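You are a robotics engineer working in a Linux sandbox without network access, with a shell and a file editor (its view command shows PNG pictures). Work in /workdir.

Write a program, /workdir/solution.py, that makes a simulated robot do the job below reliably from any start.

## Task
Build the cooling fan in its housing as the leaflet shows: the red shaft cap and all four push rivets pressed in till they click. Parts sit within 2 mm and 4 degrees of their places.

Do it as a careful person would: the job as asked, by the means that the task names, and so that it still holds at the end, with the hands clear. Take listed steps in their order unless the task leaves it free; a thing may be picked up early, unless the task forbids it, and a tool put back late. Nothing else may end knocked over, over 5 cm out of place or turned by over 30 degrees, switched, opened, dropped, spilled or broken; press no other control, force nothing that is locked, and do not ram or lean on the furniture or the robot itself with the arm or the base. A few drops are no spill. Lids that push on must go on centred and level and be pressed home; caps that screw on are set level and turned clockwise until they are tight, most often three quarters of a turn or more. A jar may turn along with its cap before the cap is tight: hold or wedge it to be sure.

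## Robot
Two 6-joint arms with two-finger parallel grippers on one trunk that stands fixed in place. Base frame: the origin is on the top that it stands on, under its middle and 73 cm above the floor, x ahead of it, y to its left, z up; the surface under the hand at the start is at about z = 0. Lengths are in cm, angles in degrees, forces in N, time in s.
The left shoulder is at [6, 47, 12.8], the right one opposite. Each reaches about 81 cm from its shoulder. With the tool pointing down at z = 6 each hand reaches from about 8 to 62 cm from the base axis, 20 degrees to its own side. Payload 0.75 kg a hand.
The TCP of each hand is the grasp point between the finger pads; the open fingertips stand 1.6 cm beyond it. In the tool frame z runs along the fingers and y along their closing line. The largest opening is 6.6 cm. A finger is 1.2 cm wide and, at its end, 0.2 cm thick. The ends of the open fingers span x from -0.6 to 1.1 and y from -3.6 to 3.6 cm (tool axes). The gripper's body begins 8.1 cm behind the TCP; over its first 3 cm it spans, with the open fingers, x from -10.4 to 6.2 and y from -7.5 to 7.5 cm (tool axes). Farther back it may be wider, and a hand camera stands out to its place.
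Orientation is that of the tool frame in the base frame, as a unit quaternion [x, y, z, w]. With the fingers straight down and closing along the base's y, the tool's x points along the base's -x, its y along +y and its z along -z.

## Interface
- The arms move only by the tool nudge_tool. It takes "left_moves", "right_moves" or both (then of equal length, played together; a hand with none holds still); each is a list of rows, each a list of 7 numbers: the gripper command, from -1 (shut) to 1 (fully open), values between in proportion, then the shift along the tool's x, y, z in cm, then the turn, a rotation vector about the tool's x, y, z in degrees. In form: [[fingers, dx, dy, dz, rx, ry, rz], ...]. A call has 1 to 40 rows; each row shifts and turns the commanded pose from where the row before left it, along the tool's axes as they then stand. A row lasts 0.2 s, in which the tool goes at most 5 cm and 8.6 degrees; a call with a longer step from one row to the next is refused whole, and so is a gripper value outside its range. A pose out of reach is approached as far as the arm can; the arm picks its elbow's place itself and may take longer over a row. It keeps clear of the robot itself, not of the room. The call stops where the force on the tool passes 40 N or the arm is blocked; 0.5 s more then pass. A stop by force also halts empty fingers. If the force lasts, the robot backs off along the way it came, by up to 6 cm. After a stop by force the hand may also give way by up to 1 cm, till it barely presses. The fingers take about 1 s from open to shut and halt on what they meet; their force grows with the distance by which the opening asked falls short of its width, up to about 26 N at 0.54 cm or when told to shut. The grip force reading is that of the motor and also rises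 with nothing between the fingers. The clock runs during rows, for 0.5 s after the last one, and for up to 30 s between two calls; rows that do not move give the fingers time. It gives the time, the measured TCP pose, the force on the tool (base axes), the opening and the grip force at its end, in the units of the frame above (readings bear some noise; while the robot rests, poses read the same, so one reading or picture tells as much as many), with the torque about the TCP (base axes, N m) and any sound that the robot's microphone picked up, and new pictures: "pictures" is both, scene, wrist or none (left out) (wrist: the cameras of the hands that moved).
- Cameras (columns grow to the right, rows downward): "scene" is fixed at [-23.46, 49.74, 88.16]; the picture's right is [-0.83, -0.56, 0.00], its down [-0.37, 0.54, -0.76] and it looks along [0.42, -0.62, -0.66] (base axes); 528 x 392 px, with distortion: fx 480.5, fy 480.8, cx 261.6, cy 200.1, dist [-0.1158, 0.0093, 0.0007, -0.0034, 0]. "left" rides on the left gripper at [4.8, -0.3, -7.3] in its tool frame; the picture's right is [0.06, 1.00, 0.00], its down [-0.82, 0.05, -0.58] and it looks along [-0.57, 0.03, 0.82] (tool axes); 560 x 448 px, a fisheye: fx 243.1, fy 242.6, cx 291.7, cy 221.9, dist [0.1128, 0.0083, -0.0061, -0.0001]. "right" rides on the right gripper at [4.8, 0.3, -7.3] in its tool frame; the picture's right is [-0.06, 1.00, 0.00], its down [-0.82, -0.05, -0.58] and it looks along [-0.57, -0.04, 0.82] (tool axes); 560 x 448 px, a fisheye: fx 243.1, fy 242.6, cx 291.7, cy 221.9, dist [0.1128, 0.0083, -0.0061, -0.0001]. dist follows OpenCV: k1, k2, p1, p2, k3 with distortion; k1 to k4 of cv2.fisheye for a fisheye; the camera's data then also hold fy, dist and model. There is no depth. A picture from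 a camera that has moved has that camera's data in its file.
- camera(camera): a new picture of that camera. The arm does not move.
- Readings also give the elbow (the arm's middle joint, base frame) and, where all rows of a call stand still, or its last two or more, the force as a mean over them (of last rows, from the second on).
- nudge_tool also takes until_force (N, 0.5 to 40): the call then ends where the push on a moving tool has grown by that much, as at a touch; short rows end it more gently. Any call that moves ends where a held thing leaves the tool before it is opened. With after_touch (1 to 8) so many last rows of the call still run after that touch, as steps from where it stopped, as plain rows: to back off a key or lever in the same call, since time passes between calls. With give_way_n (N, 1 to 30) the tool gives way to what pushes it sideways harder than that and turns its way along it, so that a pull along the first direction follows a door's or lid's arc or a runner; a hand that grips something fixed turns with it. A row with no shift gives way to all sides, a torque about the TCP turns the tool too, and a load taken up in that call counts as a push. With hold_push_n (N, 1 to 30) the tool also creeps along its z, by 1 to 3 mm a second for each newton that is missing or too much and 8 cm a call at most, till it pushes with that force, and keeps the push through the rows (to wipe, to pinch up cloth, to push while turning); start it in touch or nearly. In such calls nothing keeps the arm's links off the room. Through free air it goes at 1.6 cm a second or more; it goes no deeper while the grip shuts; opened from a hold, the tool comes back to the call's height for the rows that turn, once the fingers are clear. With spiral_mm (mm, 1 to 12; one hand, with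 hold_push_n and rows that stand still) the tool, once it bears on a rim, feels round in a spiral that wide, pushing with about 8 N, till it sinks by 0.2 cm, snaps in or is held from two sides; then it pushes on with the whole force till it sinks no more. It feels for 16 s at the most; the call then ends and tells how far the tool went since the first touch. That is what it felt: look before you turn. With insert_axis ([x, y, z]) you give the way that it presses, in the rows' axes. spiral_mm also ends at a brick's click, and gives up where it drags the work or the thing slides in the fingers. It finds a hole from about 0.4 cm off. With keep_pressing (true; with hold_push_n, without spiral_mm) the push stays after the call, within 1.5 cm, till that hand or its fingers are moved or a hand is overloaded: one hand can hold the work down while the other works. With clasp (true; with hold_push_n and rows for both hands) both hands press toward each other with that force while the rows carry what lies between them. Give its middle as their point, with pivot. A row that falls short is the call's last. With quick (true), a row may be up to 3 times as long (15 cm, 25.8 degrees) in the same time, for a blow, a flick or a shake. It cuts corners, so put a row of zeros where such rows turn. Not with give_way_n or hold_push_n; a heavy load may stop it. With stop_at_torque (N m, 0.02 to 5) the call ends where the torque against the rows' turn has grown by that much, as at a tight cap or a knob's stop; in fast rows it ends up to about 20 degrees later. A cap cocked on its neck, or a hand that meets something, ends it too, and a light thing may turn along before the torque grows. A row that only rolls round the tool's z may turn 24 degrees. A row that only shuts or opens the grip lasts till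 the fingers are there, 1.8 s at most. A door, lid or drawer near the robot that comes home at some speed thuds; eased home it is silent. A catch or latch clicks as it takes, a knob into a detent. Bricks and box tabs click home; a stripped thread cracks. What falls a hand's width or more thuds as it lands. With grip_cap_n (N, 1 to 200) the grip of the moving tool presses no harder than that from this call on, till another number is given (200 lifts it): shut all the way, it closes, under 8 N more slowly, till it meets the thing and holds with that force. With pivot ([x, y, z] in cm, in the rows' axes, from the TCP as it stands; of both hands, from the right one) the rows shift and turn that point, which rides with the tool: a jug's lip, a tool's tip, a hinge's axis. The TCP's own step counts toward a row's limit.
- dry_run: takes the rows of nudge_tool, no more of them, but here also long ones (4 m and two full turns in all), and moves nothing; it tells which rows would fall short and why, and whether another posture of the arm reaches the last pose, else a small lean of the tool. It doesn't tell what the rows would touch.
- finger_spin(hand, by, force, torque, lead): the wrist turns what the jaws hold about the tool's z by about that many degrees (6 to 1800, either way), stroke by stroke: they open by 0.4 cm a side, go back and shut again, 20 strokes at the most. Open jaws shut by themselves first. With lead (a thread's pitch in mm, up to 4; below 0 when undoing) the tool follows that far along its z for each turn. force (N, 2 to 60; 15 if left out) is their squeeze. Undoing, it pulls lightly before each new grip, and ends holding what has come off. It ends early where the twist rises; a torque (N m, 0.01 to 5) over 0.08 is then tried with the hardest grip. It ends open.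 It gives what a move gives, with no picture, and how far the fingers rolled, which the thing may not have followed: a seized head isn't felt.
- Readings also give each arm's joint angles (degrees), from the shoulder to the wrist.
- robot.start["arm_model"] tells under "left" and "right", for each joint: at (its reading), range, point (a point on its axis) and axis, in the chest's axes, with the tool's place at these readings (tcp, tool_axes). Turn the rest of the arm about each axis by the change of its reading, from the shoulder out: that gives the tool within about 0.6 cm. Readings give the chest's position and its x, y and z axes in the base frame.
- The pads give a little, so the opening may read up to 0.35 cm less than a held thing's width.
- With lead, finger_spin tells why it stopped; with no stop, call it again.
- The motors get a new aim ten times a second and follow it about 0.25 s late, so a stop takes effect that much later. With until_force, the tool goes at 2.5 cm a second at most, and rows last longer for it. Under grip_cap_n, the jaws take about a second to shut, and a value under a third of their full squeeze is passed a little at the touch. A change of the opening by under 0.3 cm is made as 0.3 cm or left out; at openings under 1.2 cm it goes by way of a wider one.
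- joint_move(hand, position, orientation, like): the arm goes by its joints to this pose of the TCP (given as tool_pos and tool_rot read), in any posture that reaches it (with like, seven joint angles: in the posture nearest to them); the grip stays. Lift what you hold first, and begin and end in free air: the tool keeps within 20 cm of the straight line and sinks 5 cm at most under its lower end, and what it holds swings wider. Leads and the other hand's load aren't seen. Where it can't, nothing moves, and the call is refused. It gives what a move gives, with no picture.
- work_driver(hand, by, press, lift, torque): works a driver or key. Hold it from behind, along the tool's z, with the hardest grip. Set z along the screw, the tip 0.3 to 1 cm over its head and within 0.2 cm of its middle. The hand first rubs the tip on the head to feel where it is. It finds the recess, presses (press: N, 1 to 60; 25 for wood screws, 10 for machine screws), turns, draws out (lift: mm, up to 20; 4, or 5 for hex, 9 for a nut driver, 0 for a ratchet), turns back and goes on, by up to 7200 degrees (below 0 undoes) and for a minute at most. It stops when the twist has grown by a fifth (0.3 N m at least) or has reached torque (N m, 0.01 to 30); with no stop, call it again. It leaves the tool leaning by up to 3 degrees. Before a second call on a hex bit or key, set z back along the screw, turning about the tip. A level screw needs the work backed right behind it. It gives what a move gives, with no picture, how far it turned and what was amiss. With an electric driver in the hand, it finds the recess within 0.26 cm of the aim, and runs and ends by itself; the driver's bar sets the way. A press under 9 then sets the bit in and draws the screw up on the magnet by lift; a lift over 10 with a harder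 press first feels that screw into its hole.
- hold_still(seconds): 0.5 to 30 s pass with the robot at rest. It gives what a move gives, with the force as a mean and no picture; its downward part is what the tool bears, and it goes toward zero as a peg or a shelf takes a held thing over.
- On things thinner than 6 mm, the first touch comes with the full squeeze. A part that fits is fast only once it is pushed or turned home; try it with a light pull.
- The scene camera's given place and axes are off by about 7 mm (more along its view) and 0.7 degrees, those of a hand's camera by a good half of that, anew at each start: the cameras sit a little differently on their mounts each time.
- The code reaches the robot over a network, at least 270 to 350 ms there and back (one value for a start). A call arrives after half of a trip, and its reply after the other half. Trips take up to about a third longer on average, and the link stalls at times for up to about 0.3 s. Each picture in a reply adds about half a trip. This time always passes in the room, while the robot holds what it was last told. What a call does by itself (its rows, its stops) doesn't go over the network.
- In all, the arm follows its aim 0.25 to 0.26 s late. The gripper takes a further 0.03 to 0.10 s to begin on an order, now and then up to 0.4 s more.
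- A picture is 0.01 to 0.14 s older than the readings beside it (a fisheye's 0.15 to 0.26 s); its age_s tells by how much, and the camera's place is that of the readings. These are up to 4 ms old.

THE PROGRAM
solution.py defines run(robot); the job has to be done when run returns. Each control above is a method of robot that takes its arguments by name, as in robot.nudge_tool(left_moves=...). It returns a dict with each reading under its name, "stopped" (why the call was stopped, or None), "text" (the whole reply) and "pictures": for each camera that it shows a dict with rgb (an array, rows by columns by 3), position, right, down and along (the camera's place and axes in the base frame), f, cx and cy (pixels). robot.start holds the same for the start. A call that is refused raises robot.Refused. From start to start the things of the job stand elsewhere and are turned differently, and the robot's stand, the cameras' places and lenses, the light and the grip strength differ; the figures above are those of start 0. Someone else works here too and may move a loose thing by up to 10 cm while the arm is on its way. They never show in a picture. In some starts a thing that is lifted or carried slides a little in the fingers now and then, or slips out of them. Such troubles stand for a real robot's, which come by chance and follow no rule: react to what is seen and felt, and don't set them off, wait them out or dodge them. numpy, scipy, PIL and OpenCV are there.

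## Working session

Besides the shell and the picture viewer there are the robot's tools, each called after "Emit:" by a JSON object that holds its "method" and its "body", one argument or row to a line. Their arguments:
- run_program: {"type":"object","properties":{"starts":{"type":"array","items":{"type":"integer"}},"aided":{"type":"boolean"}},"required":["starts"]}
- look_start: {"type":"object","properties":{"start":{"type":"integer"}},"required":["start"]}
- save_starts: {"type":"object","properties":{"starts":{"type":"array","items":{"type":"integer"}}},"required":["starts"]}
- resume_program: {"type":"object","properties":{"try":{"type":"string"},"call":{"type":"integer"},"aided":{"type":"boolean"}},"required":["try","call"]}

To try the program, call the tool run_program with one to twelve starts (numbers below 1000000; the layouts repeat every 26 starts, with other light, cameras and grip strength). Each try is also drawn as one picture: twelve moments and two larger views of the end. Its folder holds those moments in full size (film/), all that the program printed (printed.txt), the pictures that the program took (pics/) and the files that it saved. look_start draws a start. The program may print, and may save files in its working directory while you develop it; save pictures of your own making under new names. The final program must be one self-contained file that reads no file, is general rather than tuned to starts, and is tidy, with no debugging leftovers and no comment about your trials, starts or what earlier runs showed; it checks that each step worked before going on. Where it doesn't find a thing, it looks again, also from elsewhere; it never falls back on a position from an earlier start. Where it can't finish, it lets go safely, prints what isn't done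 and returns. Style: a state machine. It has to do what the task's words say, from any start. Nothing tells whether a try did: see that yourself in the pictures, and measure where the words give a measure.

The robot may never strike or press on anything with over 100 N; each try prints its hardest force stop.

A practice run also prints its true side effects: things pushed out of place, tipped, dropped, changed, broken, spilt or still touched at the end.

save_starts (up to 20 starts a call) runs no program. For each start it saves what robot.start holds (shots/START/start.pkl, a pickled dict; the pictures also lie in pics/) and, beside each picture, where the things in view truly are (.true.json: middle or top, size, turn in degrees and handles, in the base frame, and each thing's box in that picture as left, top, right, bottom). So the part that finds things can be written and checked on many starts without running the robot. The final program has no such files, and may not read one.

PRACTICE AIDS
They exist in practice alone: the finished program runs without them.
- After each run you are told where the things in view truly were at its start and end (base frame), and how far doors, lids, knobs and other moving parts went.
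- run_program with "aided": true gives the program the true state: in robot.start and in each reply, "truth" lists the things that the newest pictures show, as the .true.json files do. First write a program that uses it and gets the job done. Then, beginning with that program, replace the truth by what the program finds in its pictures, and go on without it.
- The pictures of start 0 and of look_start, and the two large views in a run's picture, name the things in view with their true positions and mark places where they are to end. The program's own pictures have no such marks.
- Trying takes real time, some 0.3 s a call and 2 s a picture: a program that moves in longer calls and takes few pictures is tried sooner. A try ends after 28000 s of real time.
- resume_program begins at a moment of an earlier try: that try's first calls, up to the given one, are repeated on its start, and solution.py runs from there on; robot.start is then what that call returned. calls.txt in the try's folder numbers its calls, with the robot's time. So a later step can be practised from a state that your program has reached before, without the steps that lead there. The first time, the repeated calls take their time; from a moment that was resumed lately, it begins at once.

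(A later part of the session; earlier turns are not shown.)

```bash
cd /workdir && cat src/50_hand.py src/60_room.py src/70_plan.py
```

```text
# ---------------------------------------------------------------------------
# Moving the right hand
# ---------------------------------------------------------------------------

FRICTION_PLAY = np.array([0.27, 0.63, 0.52, 0.15, 0.15, 0.25])     # degrees that a joint trails its aim
SAG_AT_REST = np.array([0.0, 0.3, -0.62, 0.0, 0.0, 0.0])
SAG_PER_LEVER = np.array([0.0, 0.027, 0.0, 0.06, 0.03, 0.0])       # degrees for each cm of the hand's lever
JOINT_STIFFNESS = np.array([43.0, 265.0, 227.0, 10.4, 37.1, 10.4])  # N m / rad
HAND_MASS_CENTRE = np.array([0.0, 0.0, -12.0])
MAX_ROWS = 40


class Trouble(Exception):
    """A step cannot go on as planned."""


def read_pose(reply):
    return pose(Rotation.from_quat(reply["right_tool_rot"]).as_matrix(), reply["right_tool_pos"])


class Hand:
    """Takes the hand to true poses, allowing for the joints' friction, sag and reading errors."""

    def __init__(self, robot):
        start = robot.start
        self.robot = robot
        self.arm = Arm(start["chest position"]
                       + np.array(start["arm_model"]["right"]["point"][1]) @ np.array(start["chest axes"]))
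        camera = View(start["pictures"]["right"], FULL_OPENING).read_pose
        self.calibration = Calibration(self.arm, inverse(read_pose(start)) @ camera)
        self.opening = FULL_OPENING
        self.extra_trail = np.zeros((2, 6))
        self.clicks = 0
        self._note(start)
        self.aim = self.joints

    def _note(self, reply):
        self.reply = reply
        self.joints = self.arm.joints(read_pose(reply))
        self.width = reply["right_grip_width"]
        self.clicks += any(sound in reply["text"] for sound in ("snap", "click"))

    @property
    def tool(self):
        return self.calibration.tool(self.joints)

    def _trail(self, joints, sense):
        """By how much the aims must lead joints that turn in this sense (-1 to 1 each)."""
        lever = np.degrees(self.arm.jacobian(joints, HAND_MASS_CENTRE)[2])
        learnt = self.extra_trail[0] * (1 - sense) / 2 + self.extra_trail[1] * (1 + sense) / 2
        return SAG_AT_REST + SAG_PER_LEVER * lever + FRICTION_PLAY * sense + learnt

    def _rows(self, aims):
        tools = [self.arm.tool(aim) for aim in (self.aim, *aims)]
        steps = [inverse(before) @ after for before, after in zip(tools, tools[1:])]
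        fingers = float(np.clip(2 * self.opening / FULL_OPENING - 1, -1, 1))
        return [[fingers, *step[:3, 3].tolist(), *rotation_vector(step[:3, :3]).tolist()] for step in steps]

    def _subdivided(self, start, path, pace):
        """The path in steps of at most pace cm and 2 * pace degrees."""
        steps = []
        for before, after in zip((start, *path), path):
            rate = self.arm.jacobian((before + after) / 2) @ (after - before)
            count = int(max(np.linalg.norm(rate[:3]), np.linalg.norm(rate[3:]) / 2,
                            np.abs(after - before).max() / 3) / pace) + 1
            steps.extend(np.linspace(before, after, count + 1)[1:])
        return np.array(steps)

    def _send(self, aims, pictures="none", **options):
        aims = self._subdivided(self.aim, aims, 3.6)
        for first in range(0, len(aims), MAX_ROWS):
            part = aims[first:first + MAX_ROWS]
            self._note(self.robot.nudge_tool(right_moves=self._rows(part), pictures=pictures, **options))
            self.aim = part[-1]
            if self.reply["stopped"] or "short by" in self.reply["text"]:
                self.aim = self.joints
                raise Trouble(self.reply["stopped"] or "a move fell short")

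    def take_aim(self):
        """Tell the arm, in free air, an aim that is known in the base frame; rows only shift that aim."""
        aim = self.joints + self._trail(self.joints, np.zeros(6))
        tool = self.arm.tool(aim)
        self._note(self.robot.joint_move(hand="right", position=tool[:3, 3].tolist(),
                                         orientation=Rotation.from_matrix(tool[:3, :3]).as_quat().tolist()))
        self.aim = aim

    def _aims(self, path, pace):
        path = self._subdivided(self.joints, path, pace)
        senses = np.clip(np.diff(path, axis=0, prepend=[self.joints]) / 0.04, -1, 1)
        return np.array([joints + self._trail(joints, sense) for joints, sense in zip(path, senses)]), senses[-1]

    def can_follow(self, path):
        """Whether the robot lets the arm go along this path of joint readings."""
        aims = self._aims(path, 3.0)[0]
        sample = aims[np.unique(np.linspace(0, len(aims) - 1, MAX_ROWS).round().astype(int))]
        return "fall short" not in self.robot.dry_run(right_moves=self._rows(sample))["text"]

    def follow(self, path, pace=3.0, free=True):
        """Go along a path of joint readings; a move through free air refines the friction estimate."""
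        aims, sense = self._aims(path, pace)
        self._send([*aims, aims[-1]])
        if free:
            miss = np.clip(path[-1] - self.joints, -0.5, 0.5)
            self.extra_trail += miss * np.array([0.4 - 0.2 * sense, 0.4 + 0.2 * sense]) * np.abs(sense)
            self.extra_trail = np.clip(self.extra_trail, -0.6, 0.6)

    def line(self, start, target):
        """Joint readings along the straight line between two true poses."""
        step = difference(target, start)
        count = int(np.linalg.norm(step[:3]) / 1.5 + np.linalg.norm(step[3:]) / 5) + 1
        path = self.calibration.joints(np.array([displaced(start, step * (k + 1) / count) for k in range(count)]))
        if np.isnan(path).any():
            raise Trouble("a pose is out of reach")
        return path

    def glide(self, target, pace=1.0, free=True):
        self.follow(self.line(self.tool, target), pace, free)

    def settle(self, target, point=TIP, aside=0.06, upright=0.15, tries=6):
        """Correct the pose until a point that rides with the tool is where the target puts it."""
        for _ in range(tries):
            miss = carry(target, point) - carry(self.tool, point)
            askew = np.linalg.norm(difference(target, self.tool)[3:]) > 0.8
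            if not askew and np.linalg.norm(miss[:2]) < aside and abs(miss[2]) < upright:
                break
            self.glide(target if askew else shift(*miss * [1, 1, abs(miss[2]) > upright / 2]) @ self.tool)

    def bear(self, start, force, point):
        """Add a downward force (N) at a point to the aim start, with nothing sideways."""
        torques = -force * np.degrees(self.arm.jacobian(self.joints, point)[2]) / 100
        aim = start + np.degrees(torques / JOINT_STIFFNESS)
        self._send([*np.linspace(self.aim, aim, 5)[1:], aim])

    def grip(self, opening):
        self.opening = opening
        self._send([self.aim] * 2)

    def look(self):
        self._send([self.aim], pictures="wrist")
        return self.calibration.place(View(self.reply["pictures"]["right"], max(self.width, 0)))


# ---------------------------------------------------------------------------
# Keeping clear of things, and choosing poses that the arm can take
# ---------------------------------------------------------------------------

JOINT_LOW = np.array([-20.0, -60.0, 36.0, -165.0, 18.0, -168.0])
JOINT_HIGH = np.array([75.5, 66.0, 165.0, 165.0, 120.0, 168.0])


class Solid:
    """A prism that reaches down from its top; its plan is a rectangle with rounded corners."""

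    def __init__(self, where, half_x, half_y, top, rounding=0.0):
        self.to_local = inverse(where)
        self.core = np.array([half_x, half_y]) - rounding
        self.top = top
        self.rounding = rounding

    def distance(self, points):
        local = carry(self.to_local, points)
        x, y, up = np.abs(local[..., 0]) - self.core[0], np.abs(local[..., 1]) - self.core[1], local[..., 2] - self.top
        aside = np.hypot(np.maximum(x, 0), np.maximum(y, 0)) + np.minimum(np.maximum(x, y), 0) - self.rounding
        return np.hypot(np.maximum(aside, 0), np.maximum(up, 0)) + np.minimum(np.maximum(aside, up), 0)


def post(where, radius, top):
    return Solid(where, radius, radius, top, radius)


TABLE = Solid(np.eye(4), 500, 500, 0)


def lattice(xs, ys, zs):
    return np.stack(np.meshgrid(xs, ys, zs), -1).reshape(-1, 3)


def hand_points(opening):
    """Points on the outside of the fingers, the gripper's body and the wrist, in the tool frame."""
    fingers = [lattice([TIP[0] - TIP_HALF_WIDTH - 0.352 * back, TIP[0], TIP[0] + TIP_HALF_WIDTH + 0.2 * back],
                       np.array([-1, 1]) * (opening / 2 + TIP_THICKNESS + 0.443 * back), [TIP[2] - back])
               for back in (0, 0.6, 1.3, 2.2, 3.3, 4.6, 6.2, 8.0)]
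    return np.vstack([*fingers, lattice([-3.5, 3.0], np.linspace(-7.5, 7.5, 7), [-8.1, -11]),
                      lattice([6.2], [-2, 0, 2], [-8.1, -11]), lattice([-7, -10.4], [-2.5, 0, 2.5], [-9.4, -13]),
                      lattice([-3.5, 3.5], [-3.5, 3.5], [-15, -19, -23])])


def clearance(tools, opening, solids, load=None):
    """Room, beyond a margin that grows toward the wrist, between the hand at each pose and the solids."""
    points = hand_points(opening)
    margins = np.minimum(0.1 + 0.09 * (TIP[2] - points[:, 2]), 1.2)
    if load is not None:
        points, margins = np.vstack([points, load]), np.r_[margins, np.zeros(len(load))]
    placed_points = points @ np.swapaxes(tools[:, :3, :3], 1, 2) + tools[:, None, :3, 3]
    return np.min([(solid.distance(placed_points) - margins).min(1) for solid in solids], axis=0)


def strain(joints):
    """Cost of postures, rising toward the joints' limits and the stretched arm and wrist; infinite beyond them."""
    inside = np.nan_to_num(np.minimum(joints - JOINT_LOW, JOINT_HIGH - joints), nan=-1)
    cost = (np.maximum(1 - inside / [3, 8, 25, 20, 22, 25], 0) ** 2).sum(-1) + 0.2 * (joints[..., 5] / 180) ** 2
    return np.where(inside.min(-1) < 0, np.inf, cost)


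def route(hand, target, opening, solids, load=None):
    """Path of joint readings to a true pose, lifted at the shoulder as far as it takes to clear the solids."""
    start, end = hand.joints, hand.calibration.joints(target)
    if np.isnan(end).any():
        return None
    for lift in (0, 3, 6, 10, 15, 21, 28):
        raised = np.eye(6)[1] * -lift
        corners = [start, start + raised, end + raised, end] if lift else [start, end]
        path = np.vstack([np.linspace(a, b, int(np.abs(b - a).max() / 2) + 2) for a, b in zip(corners, corners[1:])])
        tools = np.array([hand.calibration.tool(joints) for joints in path])
        room = clearance(tools, opening, solids, load)
        needed = [room[k] - 0.1 + 0.25 * np.linalg.norm(tools[:, :3, 3] - tools[k, :3, 3], axis=1) for k in (0, -1)]
        if (room >= np.minimum(np.min(needed, axis=0), 1.5)).all():
            return np.repeat(corners[1:], 2, axis=0)[:-1]
    return None


def ranked(hand, steps, limit=12):
    """Indices of the best options; each step gives (tool poses by option, opening, solids, room wanted)."""
    cost = sum(strain(hand.calibration.joints(tools)) for tools, _, _, _ in steps)
    for tools, opening, solids, wanted in steps:
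        open_options = np.flatnonzero(np.isfinite(cost))
        if len(open_options):
            room = clearance(tools[open_options], opening, solids)
            cost[open_options] += np.where(room < 0, np.inf, 2 * np.maximum(1 - room / wanted, 0) ** 2)
    return cost


# ---------------------------------------------------------------------------
# Finding things on the table
# ---------------------------------------------------------------------------

CELL = 0.15
PLAN_XS = np.arange(0, 62, CELL)
PLAN_YS = np.arange(-57, 55, CELL)
REACH = 72.0
BOARD_WIDTH = 42.0
BOARD_HEIGHT = 29.7
BOARD_SLOPE = 63.4


def overlook(view, points):
    """How well a view shows points: best from near by and straight above."""
    ray = view.camera[:3, 3] - points
    distance = np.linalg.norm(ray, axis=-1)
    return (np.maximum(ray[..., 2], 0) / distance) ** 12 * (25 / distance) ** 4


def best_views(views, point, count):
    return sorted(views, key=lambda view: -overlook(view, point) * view.sees(point))[:count]


def conceal(view, corners):
    """Mark what a convex body with these corners hides in a view."""
    corners = np.asarray(corners)
    points = np.linspace(corners[:, None], corners[None], 9).reshape(-1, 3)
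    pixels = np.clip(view.project(points), -300, 900).astype(np.float32)
    view.cover(cv2.convexHull(pixels)[:, 0], 1)


def blurred(image, width):
    return cv2.GaussianBlur(image, (0, 0), width / CELL)


def cell_position(row, column):
    return np.array([PLAN_XS[0] + CELL * row, PLAN_YS[0] + CELL * column])


class Plan:
    """The table from above, pieced together from views."""

    def __init__(self, views, shoulder, z=0.6):
        self.grid = np.stack(np.broadcast_arrays(PLAN_XS[:, None], PLAN_YS[None, :], z), -1)
        self.in_reach = np.linalg.norm(self.grid[..., :2] - shoulder[:2], axis=-1) < REACH
        total, weight = 0, 0
        for view in views:
            colour, clear = view.plan(self.grid)
            share = clear * overlook(view, self.grid)
            total, weight = total + colour * share[..., None], weight + share
        self.seen = weight > 1e-7
        colour = np.where(self.seen[..., None], total / np.maximum(weight, 1e-7)[..., None], 1).astype(np.float32)
        red, green, blue = np.moveaxis(colour, -1, 0)
        level = colour.mean(-1)
        self.darkness = -np.log(level + 0.1)
        self.whiteness = np.log(colour.min(-1) + 0.1)
        self.blueness = (blue - red) / (level + 0.3)
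        self.redness = (red - np.maximum(green, blue)) / (level + 0.3)

    def outside(self, solids, margin):
        """Cells that were seen and lie clear of the solids."""
        clear = self.seen.copy()
        for solid in solids:
            clear &= solid.distance(self.grid) > margin
        return clear

    def spots(self, feature, radius, around, solids, count):
        """Places where a feature, over a disc, most exceeds its values on a circle round it."""
        soft = blurred(feature, 0.15 * around)
        angles = np.radians(np.arange(0, 360, 30))
        steps = np.round(around / CELL * np.c_[np.cos(angles), np.sin(angles)]).astype(int)
        surround = np.sort([np.roll(soft, step, (0, 1)) for step in steps], axis=0)[-4]
        score = np.where(self.outside(solids, 0.0) & self.in_reach, blurred(feature, radius / 2) - surround, 0)
        peaks = np.argwhere((score == ndimage.maximum_filter(score, int(2 * around / CELL))) & (score > 0.04))
        return [cell_position(*peak) for peak in sorted(peaks, key=lambda peak: -score[tuple(peak)])[:count]]

    def boards(self):
        """Poses of the leaflets' lower edges: long straight steps from the table up to warm white paper."""
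        paper = blurred(np.clip(-self.blueness, -0.1, 0.1) * 4 - np.clip(self.darkness, -0.5, 0.1), 0.2)
        reach = int(0.45 / CELL)
        step = np.tanh((np.roll(paper, -reach, 0) - np.roll(paper, reach, 0)) / 0.25)
        step *= ndimage.minimum_filter(self.seen, 4 * reach)
        found = []
        for _ in range(2):
            options = []
            for slant in np.tan(np.radians(np.arange(-14, 14.1, 0.5))):
                shear = np.array([[1, 0, 0], [-slant, 1, slant * len(PLAN_YS) / 2]])
                sheared = cv2.warpAffine(step, shear, step.shape[::-1], flags=cv2.INTER_LINEAR | cv2.WARP_INVERSE_MAP)
                score = ndimage.uniform_filter1d(sheared - 0.3, int(BOARD_WIDTH / CELL), axis=1, mode="constant", cval=-0.3)
                row, column = np.unravel_index(score.argmax(), score.shape)
                options.append((score.max(), *cell_position(shear[1] @ [column, row, 1], column), slant))
            score, x, y, slant = max(options)
            if score < 0:
                break
            found.append(placed(x - 0.3, y, 0, np.degrees(np.arctan(slant))))
            step[:, np.abs(PLAN_YS - y) < BOARD_WIDTH / 2 + 1] = 0
        return found

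    def boxes(self, solids):
        """Solids round the slate-grey trays and racks, taken to be about half as high as they are wide."""
        clear = self.outside(solids, 0.8)
        ground = cv2.resize(ndimage.percentile_filter(self.darkness[::10, ::10], 30, size=19), self.darkness.shape[::-1])
        tint = blurred(self.blueness, 0.2)
        slate = clear & (self.darkness > ground + 0.27) & (tint > np.median(tint[clear & self.in_reach]) + 0.027)
        slate = slate.astype(np.uint8)
        for operation, size in ((cv2.MORPH_OPEN, 0.7), (cv2.MORPH_CLOSE, 4.0), (cv2.MORPH_OPEN, 2.2)):
            slate = cv2.morphologyEx(slate, operation, np.ones((int(size / CELL) | 1,) * 2))
        found = []
        for outline in cv2.findContours(slate, cv2.RETR_EXTERNAL, cv2.CHAIN_APPROX_SIMPLE)[0]:
            middle, size, angle = cv2.minAreaRect(outline[..., ::-1].copy())
            half = np.array(size) * CELL / 2
            found.append(Solid(placed(*cell_position(*middle), 0, angle), *half, min(0.85 * half.min(), 5.5)))
        return found


def board_face(foot):
    """Pose of the middle of a leaflet, with z out of its printed side."""
    return foot @ turn(Y * -BOARD_SLOPE) @ shift(BOARD_HEIGHT / 2)


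def search(views, model, guesses, window, spread, reaches=(4, 3, 2, 2)):
    """The best fit near any of the guessed poses, which share the height that the thing should be at."""
    starts = best_guesses(views[0], model, guesses, window)
    fits = [fit_pose(views, model, start, spread, reaches, pose(start[:3, :3], [*start[:2, 3], guesses[0][2, 3]]))
            for start in starts]
    return max(fits, key=lambda fit: fit.matched * fit.share)
```

```bash
cd /workdir && cat dev/proto_base.py dev/riv1.py dev/surv1.py
```

```text
SHOULDER=np.array([6.,-47.])
def leaflet_solid(t):
    foot=placed(*t['centre'][:2],0,t['yaw']+90)@shift(-9.65,0,0)
    return Solid(foot@turn(Y*-63.4)@shift(14.8,0,0),14.8,21,0)
class Proto:
    def __init__(s,r):
        s.r=r; s.h=Hand(r); s.cal=s.h.calibration; s.things={}; s.held=None; s.load=None
    def truth(s,name,all=False):
        t=[t for t in s.r.truth if t['name']==name]; return t if all else (t[0] if t else None)
    def solids(s,*without):
        out=[TABLE,post(np.eye(4),5,100),Solid(shift(y=-80),200,19,100)]+s.fixed
        for n,w in s.things.items():
            if n in without: continue
            out+= [Solid(w,6.2,6.2,4.3)] if n=='housing' else [post(w,5.4,1.5),post(w,2.1,2.4)] if n=='rotor' else [post(w,5.7,1.55),post(w,1.7,2.7),Solid(w,5.9,5.9,.55)] if n=='guard' else [post(w,.8,1.1)] if n=='cap' else [post(levelled(w),1.2,1.3)]
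        return out
    def travel(s,T):
        p=route(s.h,T,s.h.opening,s.solids(),s.load)
        if p is None: raise Trouble('no route')
        if not s.h.can_follow(p): say(s.r.log[-1][2]['text']); return False
        s.h.follow(p,2.5); return True
    def go(s,Ts,cost):
        for i in np.argsort(cost)[:8]:
            if np.isfinite(cost[i]) and route(s.h,Ts[i],s.h.opening,s.solids(),s.load) is not None and s.travel(Ts[i]): say('  go',len(s.r.log),s.h.joints,'cost %.2f'%cost[i],'miss',difference(s.h.tool,Ts[i])); return i
        raise Trouble('no way')
    def look(s):
        v=s.h.look(); v.n=len(s.r.log)-1; return v
    def prepare(s):
        r,h=s.r,s.h; seen=list(r.start['truth'])
        if r.start['left_tool_pos'][1]<30: r.joint_move(hand='left',position=[35,40,26],orientation=[0,1,0,0])
        h.take_aim(); s.fixed=[]
        s.travel(tool_at([22,-14,20],30)); vs=[]
        for op in (1.6,3.3,4.9,6.6): h.grip(op); vs.append(s.look()); seen+=r.truth
        say('fingers',s.cal.learn_fingers(vs[::-1]))
        L={(t['name'],tuple(t['centre'])):t for t in seen}.values(); k=0
        for t in L:
            w=placed(*t['centre'][:2],0,t['yaw']); n=t['name']
            if 'leaflet' in n: s.fixed.append(leaflet_solid(t))
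            elif n=='rivet rack': s.fixed.append(Solid(w,9,1.8,1.5))
            elif n=='grey parts pad': s.fixed.append(Solid(w,6,10.5,5.3))
            elif n=='push rivet': s.things['rivet%d'%k]=lying(*t['centre'][:2],t['yaw']+180)@shift(z=.15); k+=1
            elif n in('fan housing','fan rotor','finger guard','shaft cap'): s.things[n.split()[1]]=w
        say(list(s.things))
    def viewpoints(s,point,yaws,leans,dist=(1.5,0,10.5)):
        return np.array([tool_at(point,y,l)@shift(*(TIP-dist)) for y in yaws for l in leans])
    def calibrate(s):
        h=s.h; H=s.things['housing']; idx=s.cal.add_landmark(H)
        Ts=s.viewpoints(H[:3,3]+[0,0,2.5],range(0,360,20),(-35,-20,0,20,35)); base=ranked(h,[(Ts,6.6,s.solids(),3)]); Q=s.cal.joints(Ts); done=[]
        for k in range(9):
            cost=base+(0 if not done else -np.min([np.linalg.norm((Q-q)*[1,1,1,1.5,1,.6],axis=1) for q in done],0)/25)
            if not done: cost=base+np.abs(Q[:,5])/30+np.abs(Q[:,3])/20
            i=s.go(Ts,np.nan_to_num(cost,nan=np.inf,posinf=np.inf)); done.append(Q[i]); v=s.look(); H=s.cal.landmark(idx); n=len(s.cal.sightings)
            gs=best_guesses(v,housing_edges,[H@shift(z=dz)@turn(Z*a) for a in ((-8,-4,0,4,8) if n<2 else (-2,0,2)) for dz in ((-1.5,0,1.5) if n<2 else (0,))],50 if n<2 else 20,2)
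            f=max([fit_pose([v],housing_edges,g,[2,2,2,4,4,6],(6,4,3,2,2)) for g in gs],key=lambda f:f.matched)
            if f.good(.5,80): s.cal.add_sighting(idx,v,f); s.cal.solve()
            say('cal',v.n,f.matched,'%.2f'%f.share,difference(f.pose,H),s.cal.offsets)
        H=s.cal.landmark(idx); t=s.truth('fan housing'); s.things['housing']=H
        a=heading(H[:2,3]-SHOULDER)-heading(np.array(t['centre'][:2])-SHOULDER); s.toCal=shift(*SHOULDER,0)@turn(Z*a)@shift(*-SHOULDER,0)
        for n in s.things:
            if n!='housing': s.things[n]=s.toCal@s.things[n]
    def refit(s,v,name,model,turns=(0,),window=14,spread=(1,1,.15,.5,.5,10)):
        w=s.things[name]
        gs=best_guesses(v,model,[pose(turn(Z*a)[:3,:3]@w[:3,:3],w[:3,3]) for a in turns],window,2)
        f=max([fit_pose([v],model,g,spread,prior=pose(g[:3,:3],[*g[:2,3],w[2,3]])) for g in gs],key=lambda f:f.matched)
        say('  refit',name,v.n,f.matched,'%.2f'%f.share,difference(f.pose,w)); return f
    def inhand(s,v,model,spread=(.3,.1,.3,2,4,2)):
        cam=[s.cal.mount]; g=best_guesses(v,model,[s.held],8,1,cam[0])[0]
        f=fit_pose([v],model,g,spread,prior=s.held,cameras=cam); say('  inhand',v.n,f.matched,'%.2f'%f.share,difference(f.pose,s.held),'width',s.h.width); return f
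    def report(s,tag,*names):
        say('  TRUTH',tag,[(t['name'],t['centre'],t['yaw'],t['tilt'],t['foot_top_z']) for t in s.r.truth if t['name'] in names])
    def pick(s,name,model,height,opening,turns,radius,places):
        h=s.h; h.grip(opening); w=s.things[name]
        opts=[(y,l) for y in range(0,360,15) for l in (0,8,16,24,-8,-16,-24)]
        G=np.array([tool_at([0,0,height],y,l) for y,l in opts]); Ts=levelled(w)@G
        cost=ranked(h,[(Ts,opening,s.solids(name)[1:],1),(shift(z=3)@Ts,opening,s.solids(),1)])+np.array([(l/20)**2 for y,l in opts])
        for i in np.flatnonzero(np.isfinite(cost)):
            cost[i]+=strain(s.cal.joints(shift(z=3)@places@G[i])).min()
        i=s.go(shift(z=3)@Ts,cost); say('pick',name,opts[i])
        v=s.look(); f=s.refit(v,name,model,turns); s.things[name]=f.pose
        T=shift(*(f.pose[:3,3]-levelled(w)[:3,3]))@Ts[i]
        h.settle(shift(z=1.5)@T,aside=.15,upright=.3); h.glide(shift(z=.3)@T); h.settle(T,aside=.08,upright=.1); say('  at',difference(h.tool,T))
        s.held=inverse(h.tool)@f.pose; s.held[1,3]=0; h.grip(0); say('  grip',h.width,h.reply['right_grasp_force'],difference(h.tool,T)); del s.things[name]
        h.glide(shift(z=3)@T); v=s.look(); s.held=s.inhand(v,model).pose
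        s.load=carry(s.held,ring(radius,0,16,0)[:,POINT])
    def goal(s,seat,free=True):
        """tool pose that puts the held part on the seat"""
        if free:
            now=s.h.tool@s.held; axis=np.cross(now[:3,2],seat[:3,2]); seat=pose(turn(np.degrees(axis))[:3,:3]@now[:3,:3],seat[:3,3])
        return seat@inverse(s.held)
    def align(s,model,seat_in_housing,lift,free,hmodel=frame_edges,point=(0,0,0),spread=(.3,.1,.3,2,4,2)):
        h=s.h; v=s.look(); s.held=s.inhand(v,model,spread).pose
        E=moved(model(v,(inverse(s.held)@s.cal.mount)[:3,3]),inverse(s.cal.mount)@s.held)
        v.cover(cv2.convexHull(v.pixels(E[:,POINT]).astype(np.float32))[:,0])
        H=s.things['housing']; f=fit_pose([v],hmodel,H,[.15,.15,.1,.2,.2,.3],(3,2,2)); say('  housing',f.matched,'%.2f'%f.share,difference(f.pose,H))
        T=s.goal(f.pose@seat_in_housing,free); n=len(s.r.log); P=carry(s.held,point)
        h.settle(shift(z=lift)@T,P); say('  settled',len(s.r.log)-n,carry(h.tool,P)-carry(shift(z=lift)@T,P),difference(h.tool,T)[3:])
        return T
    def lower(s,T,heights,P):
        h=s.h
        for z in heights:
            h.glide(shift(z=z)@T,free=False); say('  lower %.2f'%z,carry(h.tool,P)-carry(T,P),h.reply['right_ft_force'],s.sound())
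    def sound(s): return [l for l in s.h.reply['text'].split('\n') if not l.startswith(('left','right','chest','t:'))]
    def press(s,T,P,forces):
        h=s.h; start=h.aim; c=h.clicks
        for F in forces:
            h.bear(start,F,P); say('  press',F,carry(h.tool,P)-carry(T,P),h.reply['right_ft_force'],s.sound())
            if h.clicks>c: break
        h.bear(start,0,P); say('  eased',carry(h.tool,P)-carry(T,P),h.reply['right_ft_force'])
    def release(s,op,up=3):
        h=s.h; h.grip(op); s.held=s.load=None; h.glide(shift(z=up)@h.tool); return s.look()
    def places(s,z,step): return np.array([s.things['housing']@placed(0,0,z,a) for a in range(0,360,step)])
    def bring(s,P,lift,opening):
        Ts=P@inverse(s.held); cost=ranked(s.h,[(Ts,opening,s.solids('housing'),1),(shift(z=lift)@Ts,opening,s.solids('housing'),1)]); return s.go(shift(z=lift)@Ts,cost)
    def rotor(s):
        P=s.places(.9,15); s.pick('rotor',rotor_edges,1.8,5.6,range(0,52,5),5.4,shift(z=3)@P)
        s.bring(P,6,5.2); seat=shift(z=.9)
        s.align(rotor_edges,seat,4.2,True); T=s.align(rotor_edges,seat,3.7,True); p=s.held[:3,3]
        s.lower(T,[3.2,2.7,2,1,.5,.2,0,-.2,-.4],p); s.look(); s.report('held','fan rotor','fan housing')
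        s.release(5.2); s.report('rotor','fan rotor','fan housing')
    def cap(s):
        P=s.places(3.4,15); s.pick('cap',cap_edges,.35,2.6,(0,),.8,P)
        s.bring(P,4,2.6); seat=shift(z=3.4)
        s.align(cap_edges,seat,1.6,True); T=s.align(cap_edges,seat,1.15,True); p=s.held[:3,3]
        s.lower(T,[.8,.5,.2],p); s.look(); s.report('held','shaft cap','fan housing'); s.press(T,p,[4,8,12,16,20,25,30]); s.inhand(s.look(),cap_edges)
        s.release(2.6); s.report('cap','shaft cap','fan rotor','fan housing')
    def guard(s):
        P=s.places(3.7,90); s.pick('guard',guard_edges,1.95,5.0,(-3,0,3),8.3,P)
        i=s.bring(P,4,4.4); seat=placed(0,0,3.7,90*i)
        s.align(guard_edges,seat,1.6,False); T=s.align(guard_edges,seat,1.1,False); p=s.held[:3,3]
        s.lower(T,[.7,.4,.1,-.1,-.3,-.6],p); s.look(); s.report('held','finger guard','fan housing')
        v=s.release(4.4); s.report('guard','finger guard','fan housing')
        s.things['guard']=s.things['housing']@seat; s.refit(v,'guard',guard_edges,spread=(1,1,1,3,3,3))
import base64
ST=pickle.loads(base64.b64decode(b'gASVnRIAAAAAAAB9lCiMBWdpdmVulIwWbnVtcHkuX2NvcmUubXVsdGlhcnJheZSMDF9yZWNvbnN0cnVjdJSTlIwFbnVtcHmUjAduZGFycmF5lJOUSwCFlEMBYpSHlFKUKEsBSwRLBIaUaAWMBWR0eXBllJOUjAJmOJSJiIeUUpQoSwOMATyUTk5OSv////9K/////0sAdJRiiUOAeDn/Ld1xr7+p7r7wHCDqv5UJ5Je1X+K/iNGIkhvtEkAL+SYmifDvP7NLnBjMrqm/F2YMkqIkor8AGIN3whrWPyNDJW6n1SA/2jgEiaho4r82FGWTuSzqP+gWGGwfER3AAAAAAAAAAAAAAAAAAAAAAAAAAAAAAAAAAAAAAAAA8D+UdJRijAVtb3VudJRoBGgHSwCFlGgJh5RSlChLAUsESwSGlGgRiUOAf5Se3Hnpr7/ZxvR1j/Ppv0k0IjyineK/HIPIxOvLE0AByLS7CfDvPweMNdGoy6q/Q0WO9ABlob8A2TitIRt9P8ZDbZgEtGe/5tEl17Gl4r+rwm5fVgHqP25T1otXHB7AAAAAAAAAAAAAAAAAAAAAAAAAAAAAAAAAAAAAAAAA8D+UdJRijAdvZmZzZXRzlGgEaAdLAIWUaAmHlFKUKEsBSwaFlGgRiUMwH7N+nLyC8L6MfSiQU4XWvziFr6Z/PN8/IN+5Toknxz8087RwTffPP3uQP/MTwwpAlHSUYowGdGhpbmdzlH2UKIwHaG91c2luZ5RoBGgHSwCFlGgJh5RSlChLAUsESwSGlGgRiUOAvJl1M3kDwj+u6gPfeK7vvwAAAAAAAAAAS+L05AhxPUCu6gPfeK7vP7yZdTN5A8I/AAAAAAAAAADT7JuGT1MJwAAAAAAAAAAAAAAAAAAAAAAAAAAAAADwPwAAAAAAAAAAAAAAAAAAAAAAAAAAAAAAAAAAAAAAAAAAAAAAAAAA8D+UdJRijAZyaXZldDCUaARoB0sAhZRoCYeUUpQoSwFLBEsEhpRoEYlDgDdVdqJaOYi8hJVfAmpG57/qMMKj7/XlvzrigE2FCzhA+QPov4KsiTzqMMKj7/Xlv4SVXwJqRuc/covyJVbiNMAAAAAAAADwvwAAAAAAAAAAB1wUMyamkTzNzMzMzMzkPwAAAAAAAAAAAAAAAAAAAAAAAAAAAAAAAAAAAAAAAPA/lHSUYowGcml2ZXQxlGgEaAdLAIWUaAmHlFKUKEsBSwRLBIaUaBGJQ4CtWMSgKGdAPGG/VE2L/O+/ImbnzqC9nT8KYxidtk0zQPhwqkI+pJE8Imbnz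qC9nT9hv1RNi/zvPzUj5+JsHRJAAAAAAAAA8L8AAAAAAAAAAAdcFDMmppE8zczMzMzM5D8AAAAAAAAAAAAAAAAAAAAAAAAAAAAAAAAAAAAAAADwP5R0lGKMBnJpdmV0MpRoBGgHSwCFlGgJh5RSlChLAUsESwSGlGgRiUOALf3YQ2WikTzVhTT6uN2kv++W+LIx+e8/EphaaDbpQ0AkTDC6QgRHPPCW+LIx+e8/1YU0+rjdpD/7LR681/sfwAAAAAAAAPC/AAAAAAAAAAAHXBQzJqaRPM3MzMzMzOQ/AAAAAAAAAAAAAAAAAAAAAAAAAAAAAAAAAAAAAAAA8D+UdJRijAZyaXZldDOUaARoB0sAhZRoCYeUUpQoSwFLBEsEhpRoEYlDgGmI6Tl/cJA8WJidqwNJ1789SSJHj87tPxKa2JPdzC1AZgkrBGGveTw9SSJHj87tP1mYnasDSdc/ucOsG/wXN8AAAAAAAADwvwAAAAAAAAAAB1wUMyamkTzNzMzMzMzkPwAAAAAAAAAAAAAAAAAAAAAAAAAAAAAAAAAAAAAAAPA/lHSUYowFZ3VhcmSUaARoB0sAhZRoCYeUUpQoSwFLBEsEhpRoEYlDgK7qA994ru8/w5l1M3kDwj8AAAAAAAAAAEvi9OQIcT1Aw5l1M3kDwr+u6gPfeK7vPwAAAAAAAAAA0+ybhk9TCcAAAAAAAAAAAAAAAAAAAAAAAAAAAAAA8D+amZmZmZkNQAAAAAAAAAAAAAAAAAAAAAAAAAAAAAAAAAAAAAAAAPA/lHSUYnWMBWZpeGVklF2UKChoBGgHSwCFlGgJh5RSlChLAUsESwSGlGgRiUOAkkawuxWo3D8AAAAAAAAAAPHBmVjpnOw/uqjqgRoXQsAAAAAAAAAAAAAAAAAAAPA/AAAAAAAAAAAAAAAAAIBBwPHBmVjpnOy/AAAAAAAAAACSRrC7FajcP7O3GhkSWUVAAAAAAAAAAAAAAAAAAAAAAAAAAAAAAAAAAAAAAAAA8D+UdJRiaARoB0sAhZRoCYeUUpQoSwFLAoWUaBGJQxCamZmZmZktQAAAAAAAADVAlHSUYksARwAAAAAAAAAAdJQoaARoB0sAhZRoCYeUUpQoSwFLBEsEhpRoEYlDgAdcFDMmppE8AAAAAAAA8L8AAAAAAAAAAP///////yxAAAAAAAAA8D8HXBQzJqaRPAAAAAAAAAAAAAAAAAAAPsAAAAAAAAAAAAAAAAAAAAAAAAAAAAAA8D8AAAAAAAAAAAAAAAAAAAAAAAAAAAAAAAAAAAAAAAAAAAAAAAAAAPA/lHSUYmgEaAdLAIWUaAmHlFKUKEsBSwKFlGgRiUMQAAAAAAAAGEAAAAAAAAAlQJR0lGJHQBUzMzMzMzNHAAAAAAAAAAB0lChoBGgHSwCFlGgJh5RSlChLAUsESwSGlGgRiUOAVhzssvem3D9DZe7jCAGAv/HBmVjpnOw//V7Bi8EQQsAe3YkrC9+RP4qv9ZfA/u8/AAAAAAAAAADCUC06sc01QFpnXL/Lm+y/Eugi3Jb1jz+SRrC7FajcP8mp8h9lTEVAAAAAAAAAAAAAAAAAAAAAAAAAAAAAAAAAAAAAAAAA8D+UdJRiaARoB0sAhZRoCYeUUpQoSwFLAoWUaBGJQxCamZmZmZktQAAAAAAAADVAlHSUYksARwAAAAAAAAAAdJQoaARoB0sAhZRoCYeUUpQoSwFLBEsEhpRoEYlDgAdcFDMmppE8AAAAAAAA8L8AAAAAAAAAAAEAAAAAACLAAAAAAAAA8D8HXBQzJqaRPAAAAAAAAAAAAAAAAAAAM8AAAAAAAAAAAAAAAAAAAAAAAAAAAAAA8D8AAAAAAAAAAAAAAAAAAAAAAAAAAAAAAAAAAAAAAAAAAAAAAAAAAPA/lHSUYmgEaAdLAIWUaAmHlFKUKEsBSwKFlGgRiUMQAAAAAAAAIkDNzMzMzMz8P5R0lGJHP/gAAAAAAABHAAAAAAAAAAB0lGWMBXRyYWlslGgEaAdLAIWUaAmHlFKUKEsBSwJLBoaUaBGJQ2CcT8iPlqeiP01so3YHsr8//qPS+9Uw27/3nzSOwYi3vzMzMzMzM+M/Yo40ik4Xxz/QSUeMJf62P4EtXF3fg8c/MzMzMzMz47/5UEG3vSvBv2BDXpAgH9E/F8Ovu+OEqD+UdJRijANhaW2UaARoB0sAhZRoCYeUUpQoSwFLBoWUaBGJQzBsa1Ep/9pOQIHQ2NPTsj1AOcSBwZQTUUD80UW8Ti/Dv6Ng+/lvxFNAz2LuQMlTFUCUdJRijAdvcGVuaW5nlEdAEZmZmZmZmowFdG9DYWyUaARoB0sAhZRoCYeUUpQoSwFLBEsEhpRoEYlDgCG1ygHc/+8/awqOV2D/d78AAAAAAAAAA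DDNzNXandG/awqOV2D/dz8htcoB3P/vPwAAAAAAAAAAAHg2/kJpor8AAAAAAAAAAAAAAAAAAAAAAAAAAAAA8D8AAAAAAAAAAAAAAAAAAAAAAAAAAAAAAAAAAAAAAAAAAAAAAAAAAPA/lHSUYowFc3RhcnSUfZQojAlhcm1fbW9kZWyUfZQojARsZWZ0lH2UKIwCYXSUXZQoR7/VHrhR64UfR8ANhR64UeuFRwAAAAAAAAAAR0BY2FHrhR64RwAAAAAAAAAAR0BVYo9cKPXDR7/WZmZmZmZmZYwFcmFuZ2WUXZQoXZQoR8Bl4AAAAAAAR0Bl4AAAAAAAZV2UKEfAWgAAAAAAAEdAUYAAAAAAAGVdlChHAAAAAAAAAABHAAAAAAAAAABlXZQoR0AAAAAAAAAAR0BmQAAAAAAAZV2UKEfAZeAAAAAAAEdAZeAAAAAAAGVdlChHwFpAAAAAAABHQF+AAAAAAABlXZQoR8Bl4AAAAAAAR0Bl4AAAAAAAZWWMBXBvaW50lF2UKF2UKEdAGAAAAAAAAEdAR4AAAAAAAEfAEzMzMzMzM2VdlChHQBgAAAAAAABHQEeAAAAAAABHAAAAAAAAAABlXZQoR0AYAAAAAAAAR0BHgAAAAAAARwAAAAAAAAAAZV2UKEdAJAUeuFHrhUdAR4KPXCj1w0dAPlHrhR64UmVdlChHQD3o9cKPXClHQEeR64UeuFJHQDxXCj1wo9dlXZQoR0BD7hR64UeuR0BHmZmZmZmaR0A7WZmZmZmaZV2UKEdAQ9HrhR64UkdAR5hR64UeuEdAMOFHrhR64WVljARheGlzlF2UKF2UKEcAAAAAAAAAAEcAAAAAAAAAAEe/8AAAAAAAAGVdlChHv3fBvaURnOBHP/AAAAAAAABHAAAAAAAAAABlXZQoRwAAAAAAAAAARwAAAAAAAAAARwAAAAAAAAAAZV2UKEe/d8G9pRGc4Ec/8AAAAAAAAEcAAAAAAAAAAGVdlChHv+/X2/SH/LlHv3fBvaURnOBHP7lenhsImgJlXZQoR793wb2lEZzgRz/wAAAAAAAARwAAAAAAAAAAZV2UKEc/lgQYk3S8akc/Gjbi6xxDLUc/7/5ckdFOPGVljAZzbGlkZXOUXZQoiYmJiYmJiWWMA3RjcJRdlChHQEO4UeuFHrhHQEeYUeuFHrhHQB2FHrhR64VljAl0b29sX2F4ZXOUXZQoXZQoR7/v/lyR0U48R786NuLrHEMtRz+VMmF8G9pRZV2UKEe/Ojbi6xxDLUc/8AAAAAAAAEe/Gjbi6xxDLWVdlChHv5UyYXwb2lFHvxo24uscQy1Hv+/+XJHRTjxlZXWMBXJpZ2h0lH2UKGiiXZQoRz/9R64UeuFIR8ApqPXCj1wpRwAAAAAAAAAAR0BVmuFHrhR7R7+8KPXCj1wpR0Ba3MzMzMzNRz/8euFHrhR7ZWikXZQoXZQoR8Bl4AAAAAAAR0Bl4AAAAAAAZV2UKEfAWgAAAAAAAEdAUYAAAAAAAGVdlChHAAAAAAAAAABHAAAAAAAAAABlXZQoR0AAAAAAAAAAR0BmQAAAAAAAZV2UKEfAZeAAAAAAAEdAZeAAAAAAAGVdlChHwFpAAAAAAABHQF+AAAAAAABlXZQoR8Bl4AAAAAAAR0Bl4AAAAAAAZWVorV2UKF2UKEdAGAAAAAAAAEfAR4AAAAAAAEfAEzMzMzMzM2VdlChHQBgAAAAAAABHwEeAAAAAAABHAAAAAAAAAABlXZQoR0AYAAAAAAAAR8BHgAAAAAAARwAAAAAAAAAAZV2UKEdAFI9cKPXCj0fAR4PXCj1wpEdAPpR64UeuFGVdlChHQDhR64UeuFJHwEc0euFHrhRHQEIdcKPXCj1lXZQoR0BA9HrhR64UR8BHDhR64UeuR0BDhmZmZmZmZV2UKEdAQNwo9cKPXEfARxCj1wo9cUdAPJR64UeuFGVlaLZdlChdlChHAAAAAAAAAABHAAAAAAAAAABHP/AAAAAAAABlXZQoR7+gYk3S8an8Rz/v++dsi0OWRwAAAAAAAAAAZV2UKEcAAAAAAAAAAEcAAAAAAAAAAEcAAAAAAAAAAGVdlChHv6BiTdLxqfxHP+/752yLQ5ZHAAAAAAAAAABlXZQoRz/urn1WbPQfRz+fb9If8uSPRz/SFHrhR64UZV2UKEe/oBOpKjBVMkc/7/vnbItDlke/XyEtdzGPxWVdlChHv5KjBVMmF8JHv2R64UeuFHtHv+/+XJHRTjxlZWi/XZQoiYmJiYmJiWVowV2UKEdAQMZmZmZmZkfARxR64UeuFEdAMxR64UeuFGVow12UKF2UKEe/7/5ckdFOPEc/Ojbi6xxDLUc/kdFOO801qGVdlChHPzo24uscQy1HP/AAAAAAAABHv2R64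UeuFHtlXZQoR7+R0U47zTWoR79keuFHrhR7R7/v/lyR0U48ZWV1dYwOY2hlc3QgcG9zaXRpb26UXZQoRwAAAAAAAAAAR4AAAAAAAAAAR0ApmZmZmZmaZYwKY2hlc3QgYXhlc5RdlChdlChHP/AAAAAAAABHvyo24uscQy1HAAAAAAAAAABlXZQoRz8qNuLrHEMtRz/wAAAAAAAARwAAAAAAAAAAZV2UKEcAAAAAAAAAAEcAAAAAAAAAAEc/8AAAAAAAAGVldXUu'))
LEAN=54
GRIP=inverse(lying(0,0,180))@tool_at([-.38,0,.58],0,LEAN)
def aslying(p):
    return lying(p[0,3],p[1,3],heading(p[:3,2]))
class Riv(Proto):
    def resume(s):
        c=s.cal; c.given_mount,c.mount,c.offsets=ST['given'],ST['mount'],ST['offsets']; s.things=dict(ST['things']); s.h.extra_trail=ST['trail']; s.h.aim=ST['aim']; s.h.opening=ST['opening']; s.fixed=[]
        for tl,core,top,r in ST['fixed']: s.fixed.append(Solid(inverse(tl),*(core+r),top,r))
    def solids(s,*without):
        out=[TABLE,post(np.eye(4),5,100),Solid(shift(y=-80),200,19,100)]+s.fixed
        for n,w in s.things.items():
            if n in without or n=='guard': continue
            out+=[Solid(w,6.2,6.2,3.8),post(w,5.7,5.05),post(w,1.7,6.2)] if n=='housing' else [post(levelled(w@shift(z=-.15)),1.1,1.3)] if w[2,3]<2 else [post(levelled(w),.66,5.2)]
        return out
    def rfit(s,vs,name,turns=(-8,0,8),window=14):
        w=s.things[name]
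        gs=best_guesses(vs[-1],rivet_edges,[pose(turn(Z*a)[:3,:3]@w[:3,:3],w[:3,3]) for a in turns],window,2)
        f=max([fit_pose(vs,rivet_edges,g,(1,1,.1,1,1,15),prior=aslying(g)) for g in gs],key=lambda f:f.matched)
        say('  rfit',name,vs[-1].n,f.matched,'%.2f'%f.share,difference(f.pose,w)); s.things[name]=f.pose; return f
    def stage(s,name):
        h=s.h; h.grip(2.2); w=aslying(s.things[name])
        opts=[(y,l) for y in (0,180) for l in (0,10,20,30,-10,-20,-30)]
        G=np.array([inverse(lying(0,0,180))@tool_at([-.5,0,.2+.5*np.sin(np.radians(abs(l)))],y,l) for y,l in opts]); S=s.solids(name)[1:]
        cost=ranked(h,[(w@G,2.2,S,.5),(shift(z=2.5)@w@G,2.2,S,1)])+np.array([(l/25)**2 for y,l in opts])
        i=s.go(shift(z=2.5)@w@G,cost); v=s.look(); f=s.rfit([v],name); w=aslying(f.pose); w[2,3]=f.pose[2,3]
        if ranked(h,[((w@GRIP)[None],2.2,S,.5),((shift(z=2)@w@GRIP)[None],2.2,S,1)])[0]<1.35: return v
        T=w@G[i]; h.settle(shift(z=1.4)@T,aside=.1,upright=.3); h.glide(shift(z=.3)@T); h.settle(T,aside=.08,upright=.1); say('  at',difference(h.tool,T))
        s.held=inverse(h.tool)@f.pose; s.held[1,3]=0; h.grip(0); say('  grip',h.width,h.reply['right_grasp_force'],difference(h.tool,T)); del s.things[name]
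        h.glide(shift(z=3)@T); v=s.look(); s.inhand(v,rivet_edges); s.load=carry(s.held,[[0,0,-1.2]])
        P=np.array([lying(x,y,a) for x in range(14,42,3) for y in range(-42,-12,3) for a in range(0,360,20)]); S=s.solids()[1:]
        cost=ranked(h,[(P@GRIP,2.2,S,3),(P@inverse(s.held),2.2,S,3)])+np.linalg.norm(s.cal.joints(P@inverse(s.held))-h.joints,axis=1)/300
        i=s.go(shift(z=2)@P@inverse(s.held),np.nan_to_num(cost,nan=np.inf,posinf=np.inf)); T=P[i]@inverse(s.held); say('  stage',P[i][:2,3],heading(P[i][:3,2]),cost[i],s.cal.joints(P[i]@GRIP))
        h.glide(shift(z=.4)@T); s.lower(T,[.1,-.05],s.held[:3,3]); s.things[name]=P[i]; v=s.release(2.2,2.5); s.rfit([v],name); s.report('staged','push rivet')
        return v
    def rivet(s,name,k):
        h=s.h; v0=s.stage(name); w=aslying(s.things[name]); T=w@GRIP
        s.go((shift(z=2)@T)[None],np.zeros(1)); v=s.look(); f=s.rfit([v0,v],name,(0,)); w=aslying(f.pose); w[2,3]=f.pose[2,3]; T=w@GRIP
        h.settle(shift(z=1.2)@T,aside=.1,upright=.3); h.glide(shift(z=.3)@T); h.settle(T,aside=.08,upright=.08); say('  at',difference(h.tool,T),h.reply['right_ft_force'])
        v=s.look(); f=s.rfit([v0,v],name,(0,),6)
        s.held=inverse(h.tool)@f.pose; s.held[1,3]=0; h.grip(0); say('  grip',h.width,h.reply['right_grasp_force'],difference(h.tool,T)); del s.things[name]
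        h.glide(shift(z=3)@T); v=s.look(); SP=(.15,.1,.1,1,2,1); s.held=s.inhand(v,rivet_edges,SP).pose; s.load=carry(s.held,[[0,0,-1.2]]); s.report('lifted','push rivet')
        hole=turn(Z*90*k)@shift(5.25,5.25,.55); P=np.array([shift(*(s.things['guard']@hole)[:3,3])@turn(Z*a) for a in range(0,360,4)]); Ts=P@inverse(s.held); S=s.solids()
        cost=ranked(h,[(shift(z=.4)@Ts,1.5,S,.2),(shift(z=3)@Ts,1.5,S,1)]); i=s.go(shift(z=3)@Ts,cost); tip=carry(s.held,[0,0,-1.18])
        for lift in (1.9,1.5):
            v=s.look(); s.held=s.inhand(v,rivet_edges,SP).pose; tip=carry(s.held,[0,0,-1.18])
            E=moved(rivet_edges(v,(inverse(s.held)@s.cal.mount)[:3,3]),inverse(s.cal.mount)@s.held); v.cover(cv2.convexHull(v.pixels(E[:,POINT]).astype(np.float32))[:,0])
            f=s.refit(v,'guard',guard_edges,window=6,spread=(.3,.3,.15,.3,.3,1)); say('   hole',(f.pose@hole)[:3,3])
            T=pose(P[i][:3,:3],(f.pose@hole)[:3,3])@inverse(s.held); n=len(s.r.log); h.settle(shift(z=lift)@T,tip); say('  settled',len(s.r.log)-n,carry(h.tool,tip)-carry(shift(z=lift)@T,tip),difference(h.tool,T)[3:])
        s.look(); s.report('above','push rivet','finger guard')
        s.lower(T,[1.1,.8,.5,.3],tip); s.look(); s.report('held','push rivet')
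        if (carry(h.tool,tip)-carry(T,tip))[2]<.8: s.press(T,tip,[3,6,9,12,15,18,22])
        s.look(); s.things[name]=shift(*(f.pose@hole)[:3,3]); s.release(1.9); s.report('done','push rivet','fan housing')
def body(r):
    r.start={**ST['start'],**r.start}
    p=Riv(r); p.resume(); say({n:w[:3,3] for n,w in p.things.items()})
    holes=sorted(range(4),key=lambda k:-np.linalg.norm((p.things['guard']@turn(Z*90*k)@shift(5.25,5.25))[:2,3]-SHOULDER))
    for j in range(2): say('== rivet',j); p.rivet('rivet%d'%(0,3,2,1)[j],holes[j])
run=recorded(body)
SURVEY=[(15,24,0),(60,24,0),(72,38,0),(42,38,0),(10,38,0),(25,48,15),(50,48,15),(72,48,15)]
def body(r):
    p=Proto(r); p.prepare(); h=p.h
    for az,rad,lean in SURVEY:
        T=shift(*SHOULDER,0)@turn(Z*az)@tool_at([rad,0,22],0,lean)
        say('survey',az,rad,p.travel(T),h.joints); p.look()
    p.calibrate()
    pickle.dump((p.cal.given_mount,p.cal.mount,p.cal.offsets,p.toCal),open('cal.pkl','wb'))
run=recorded(body)
```

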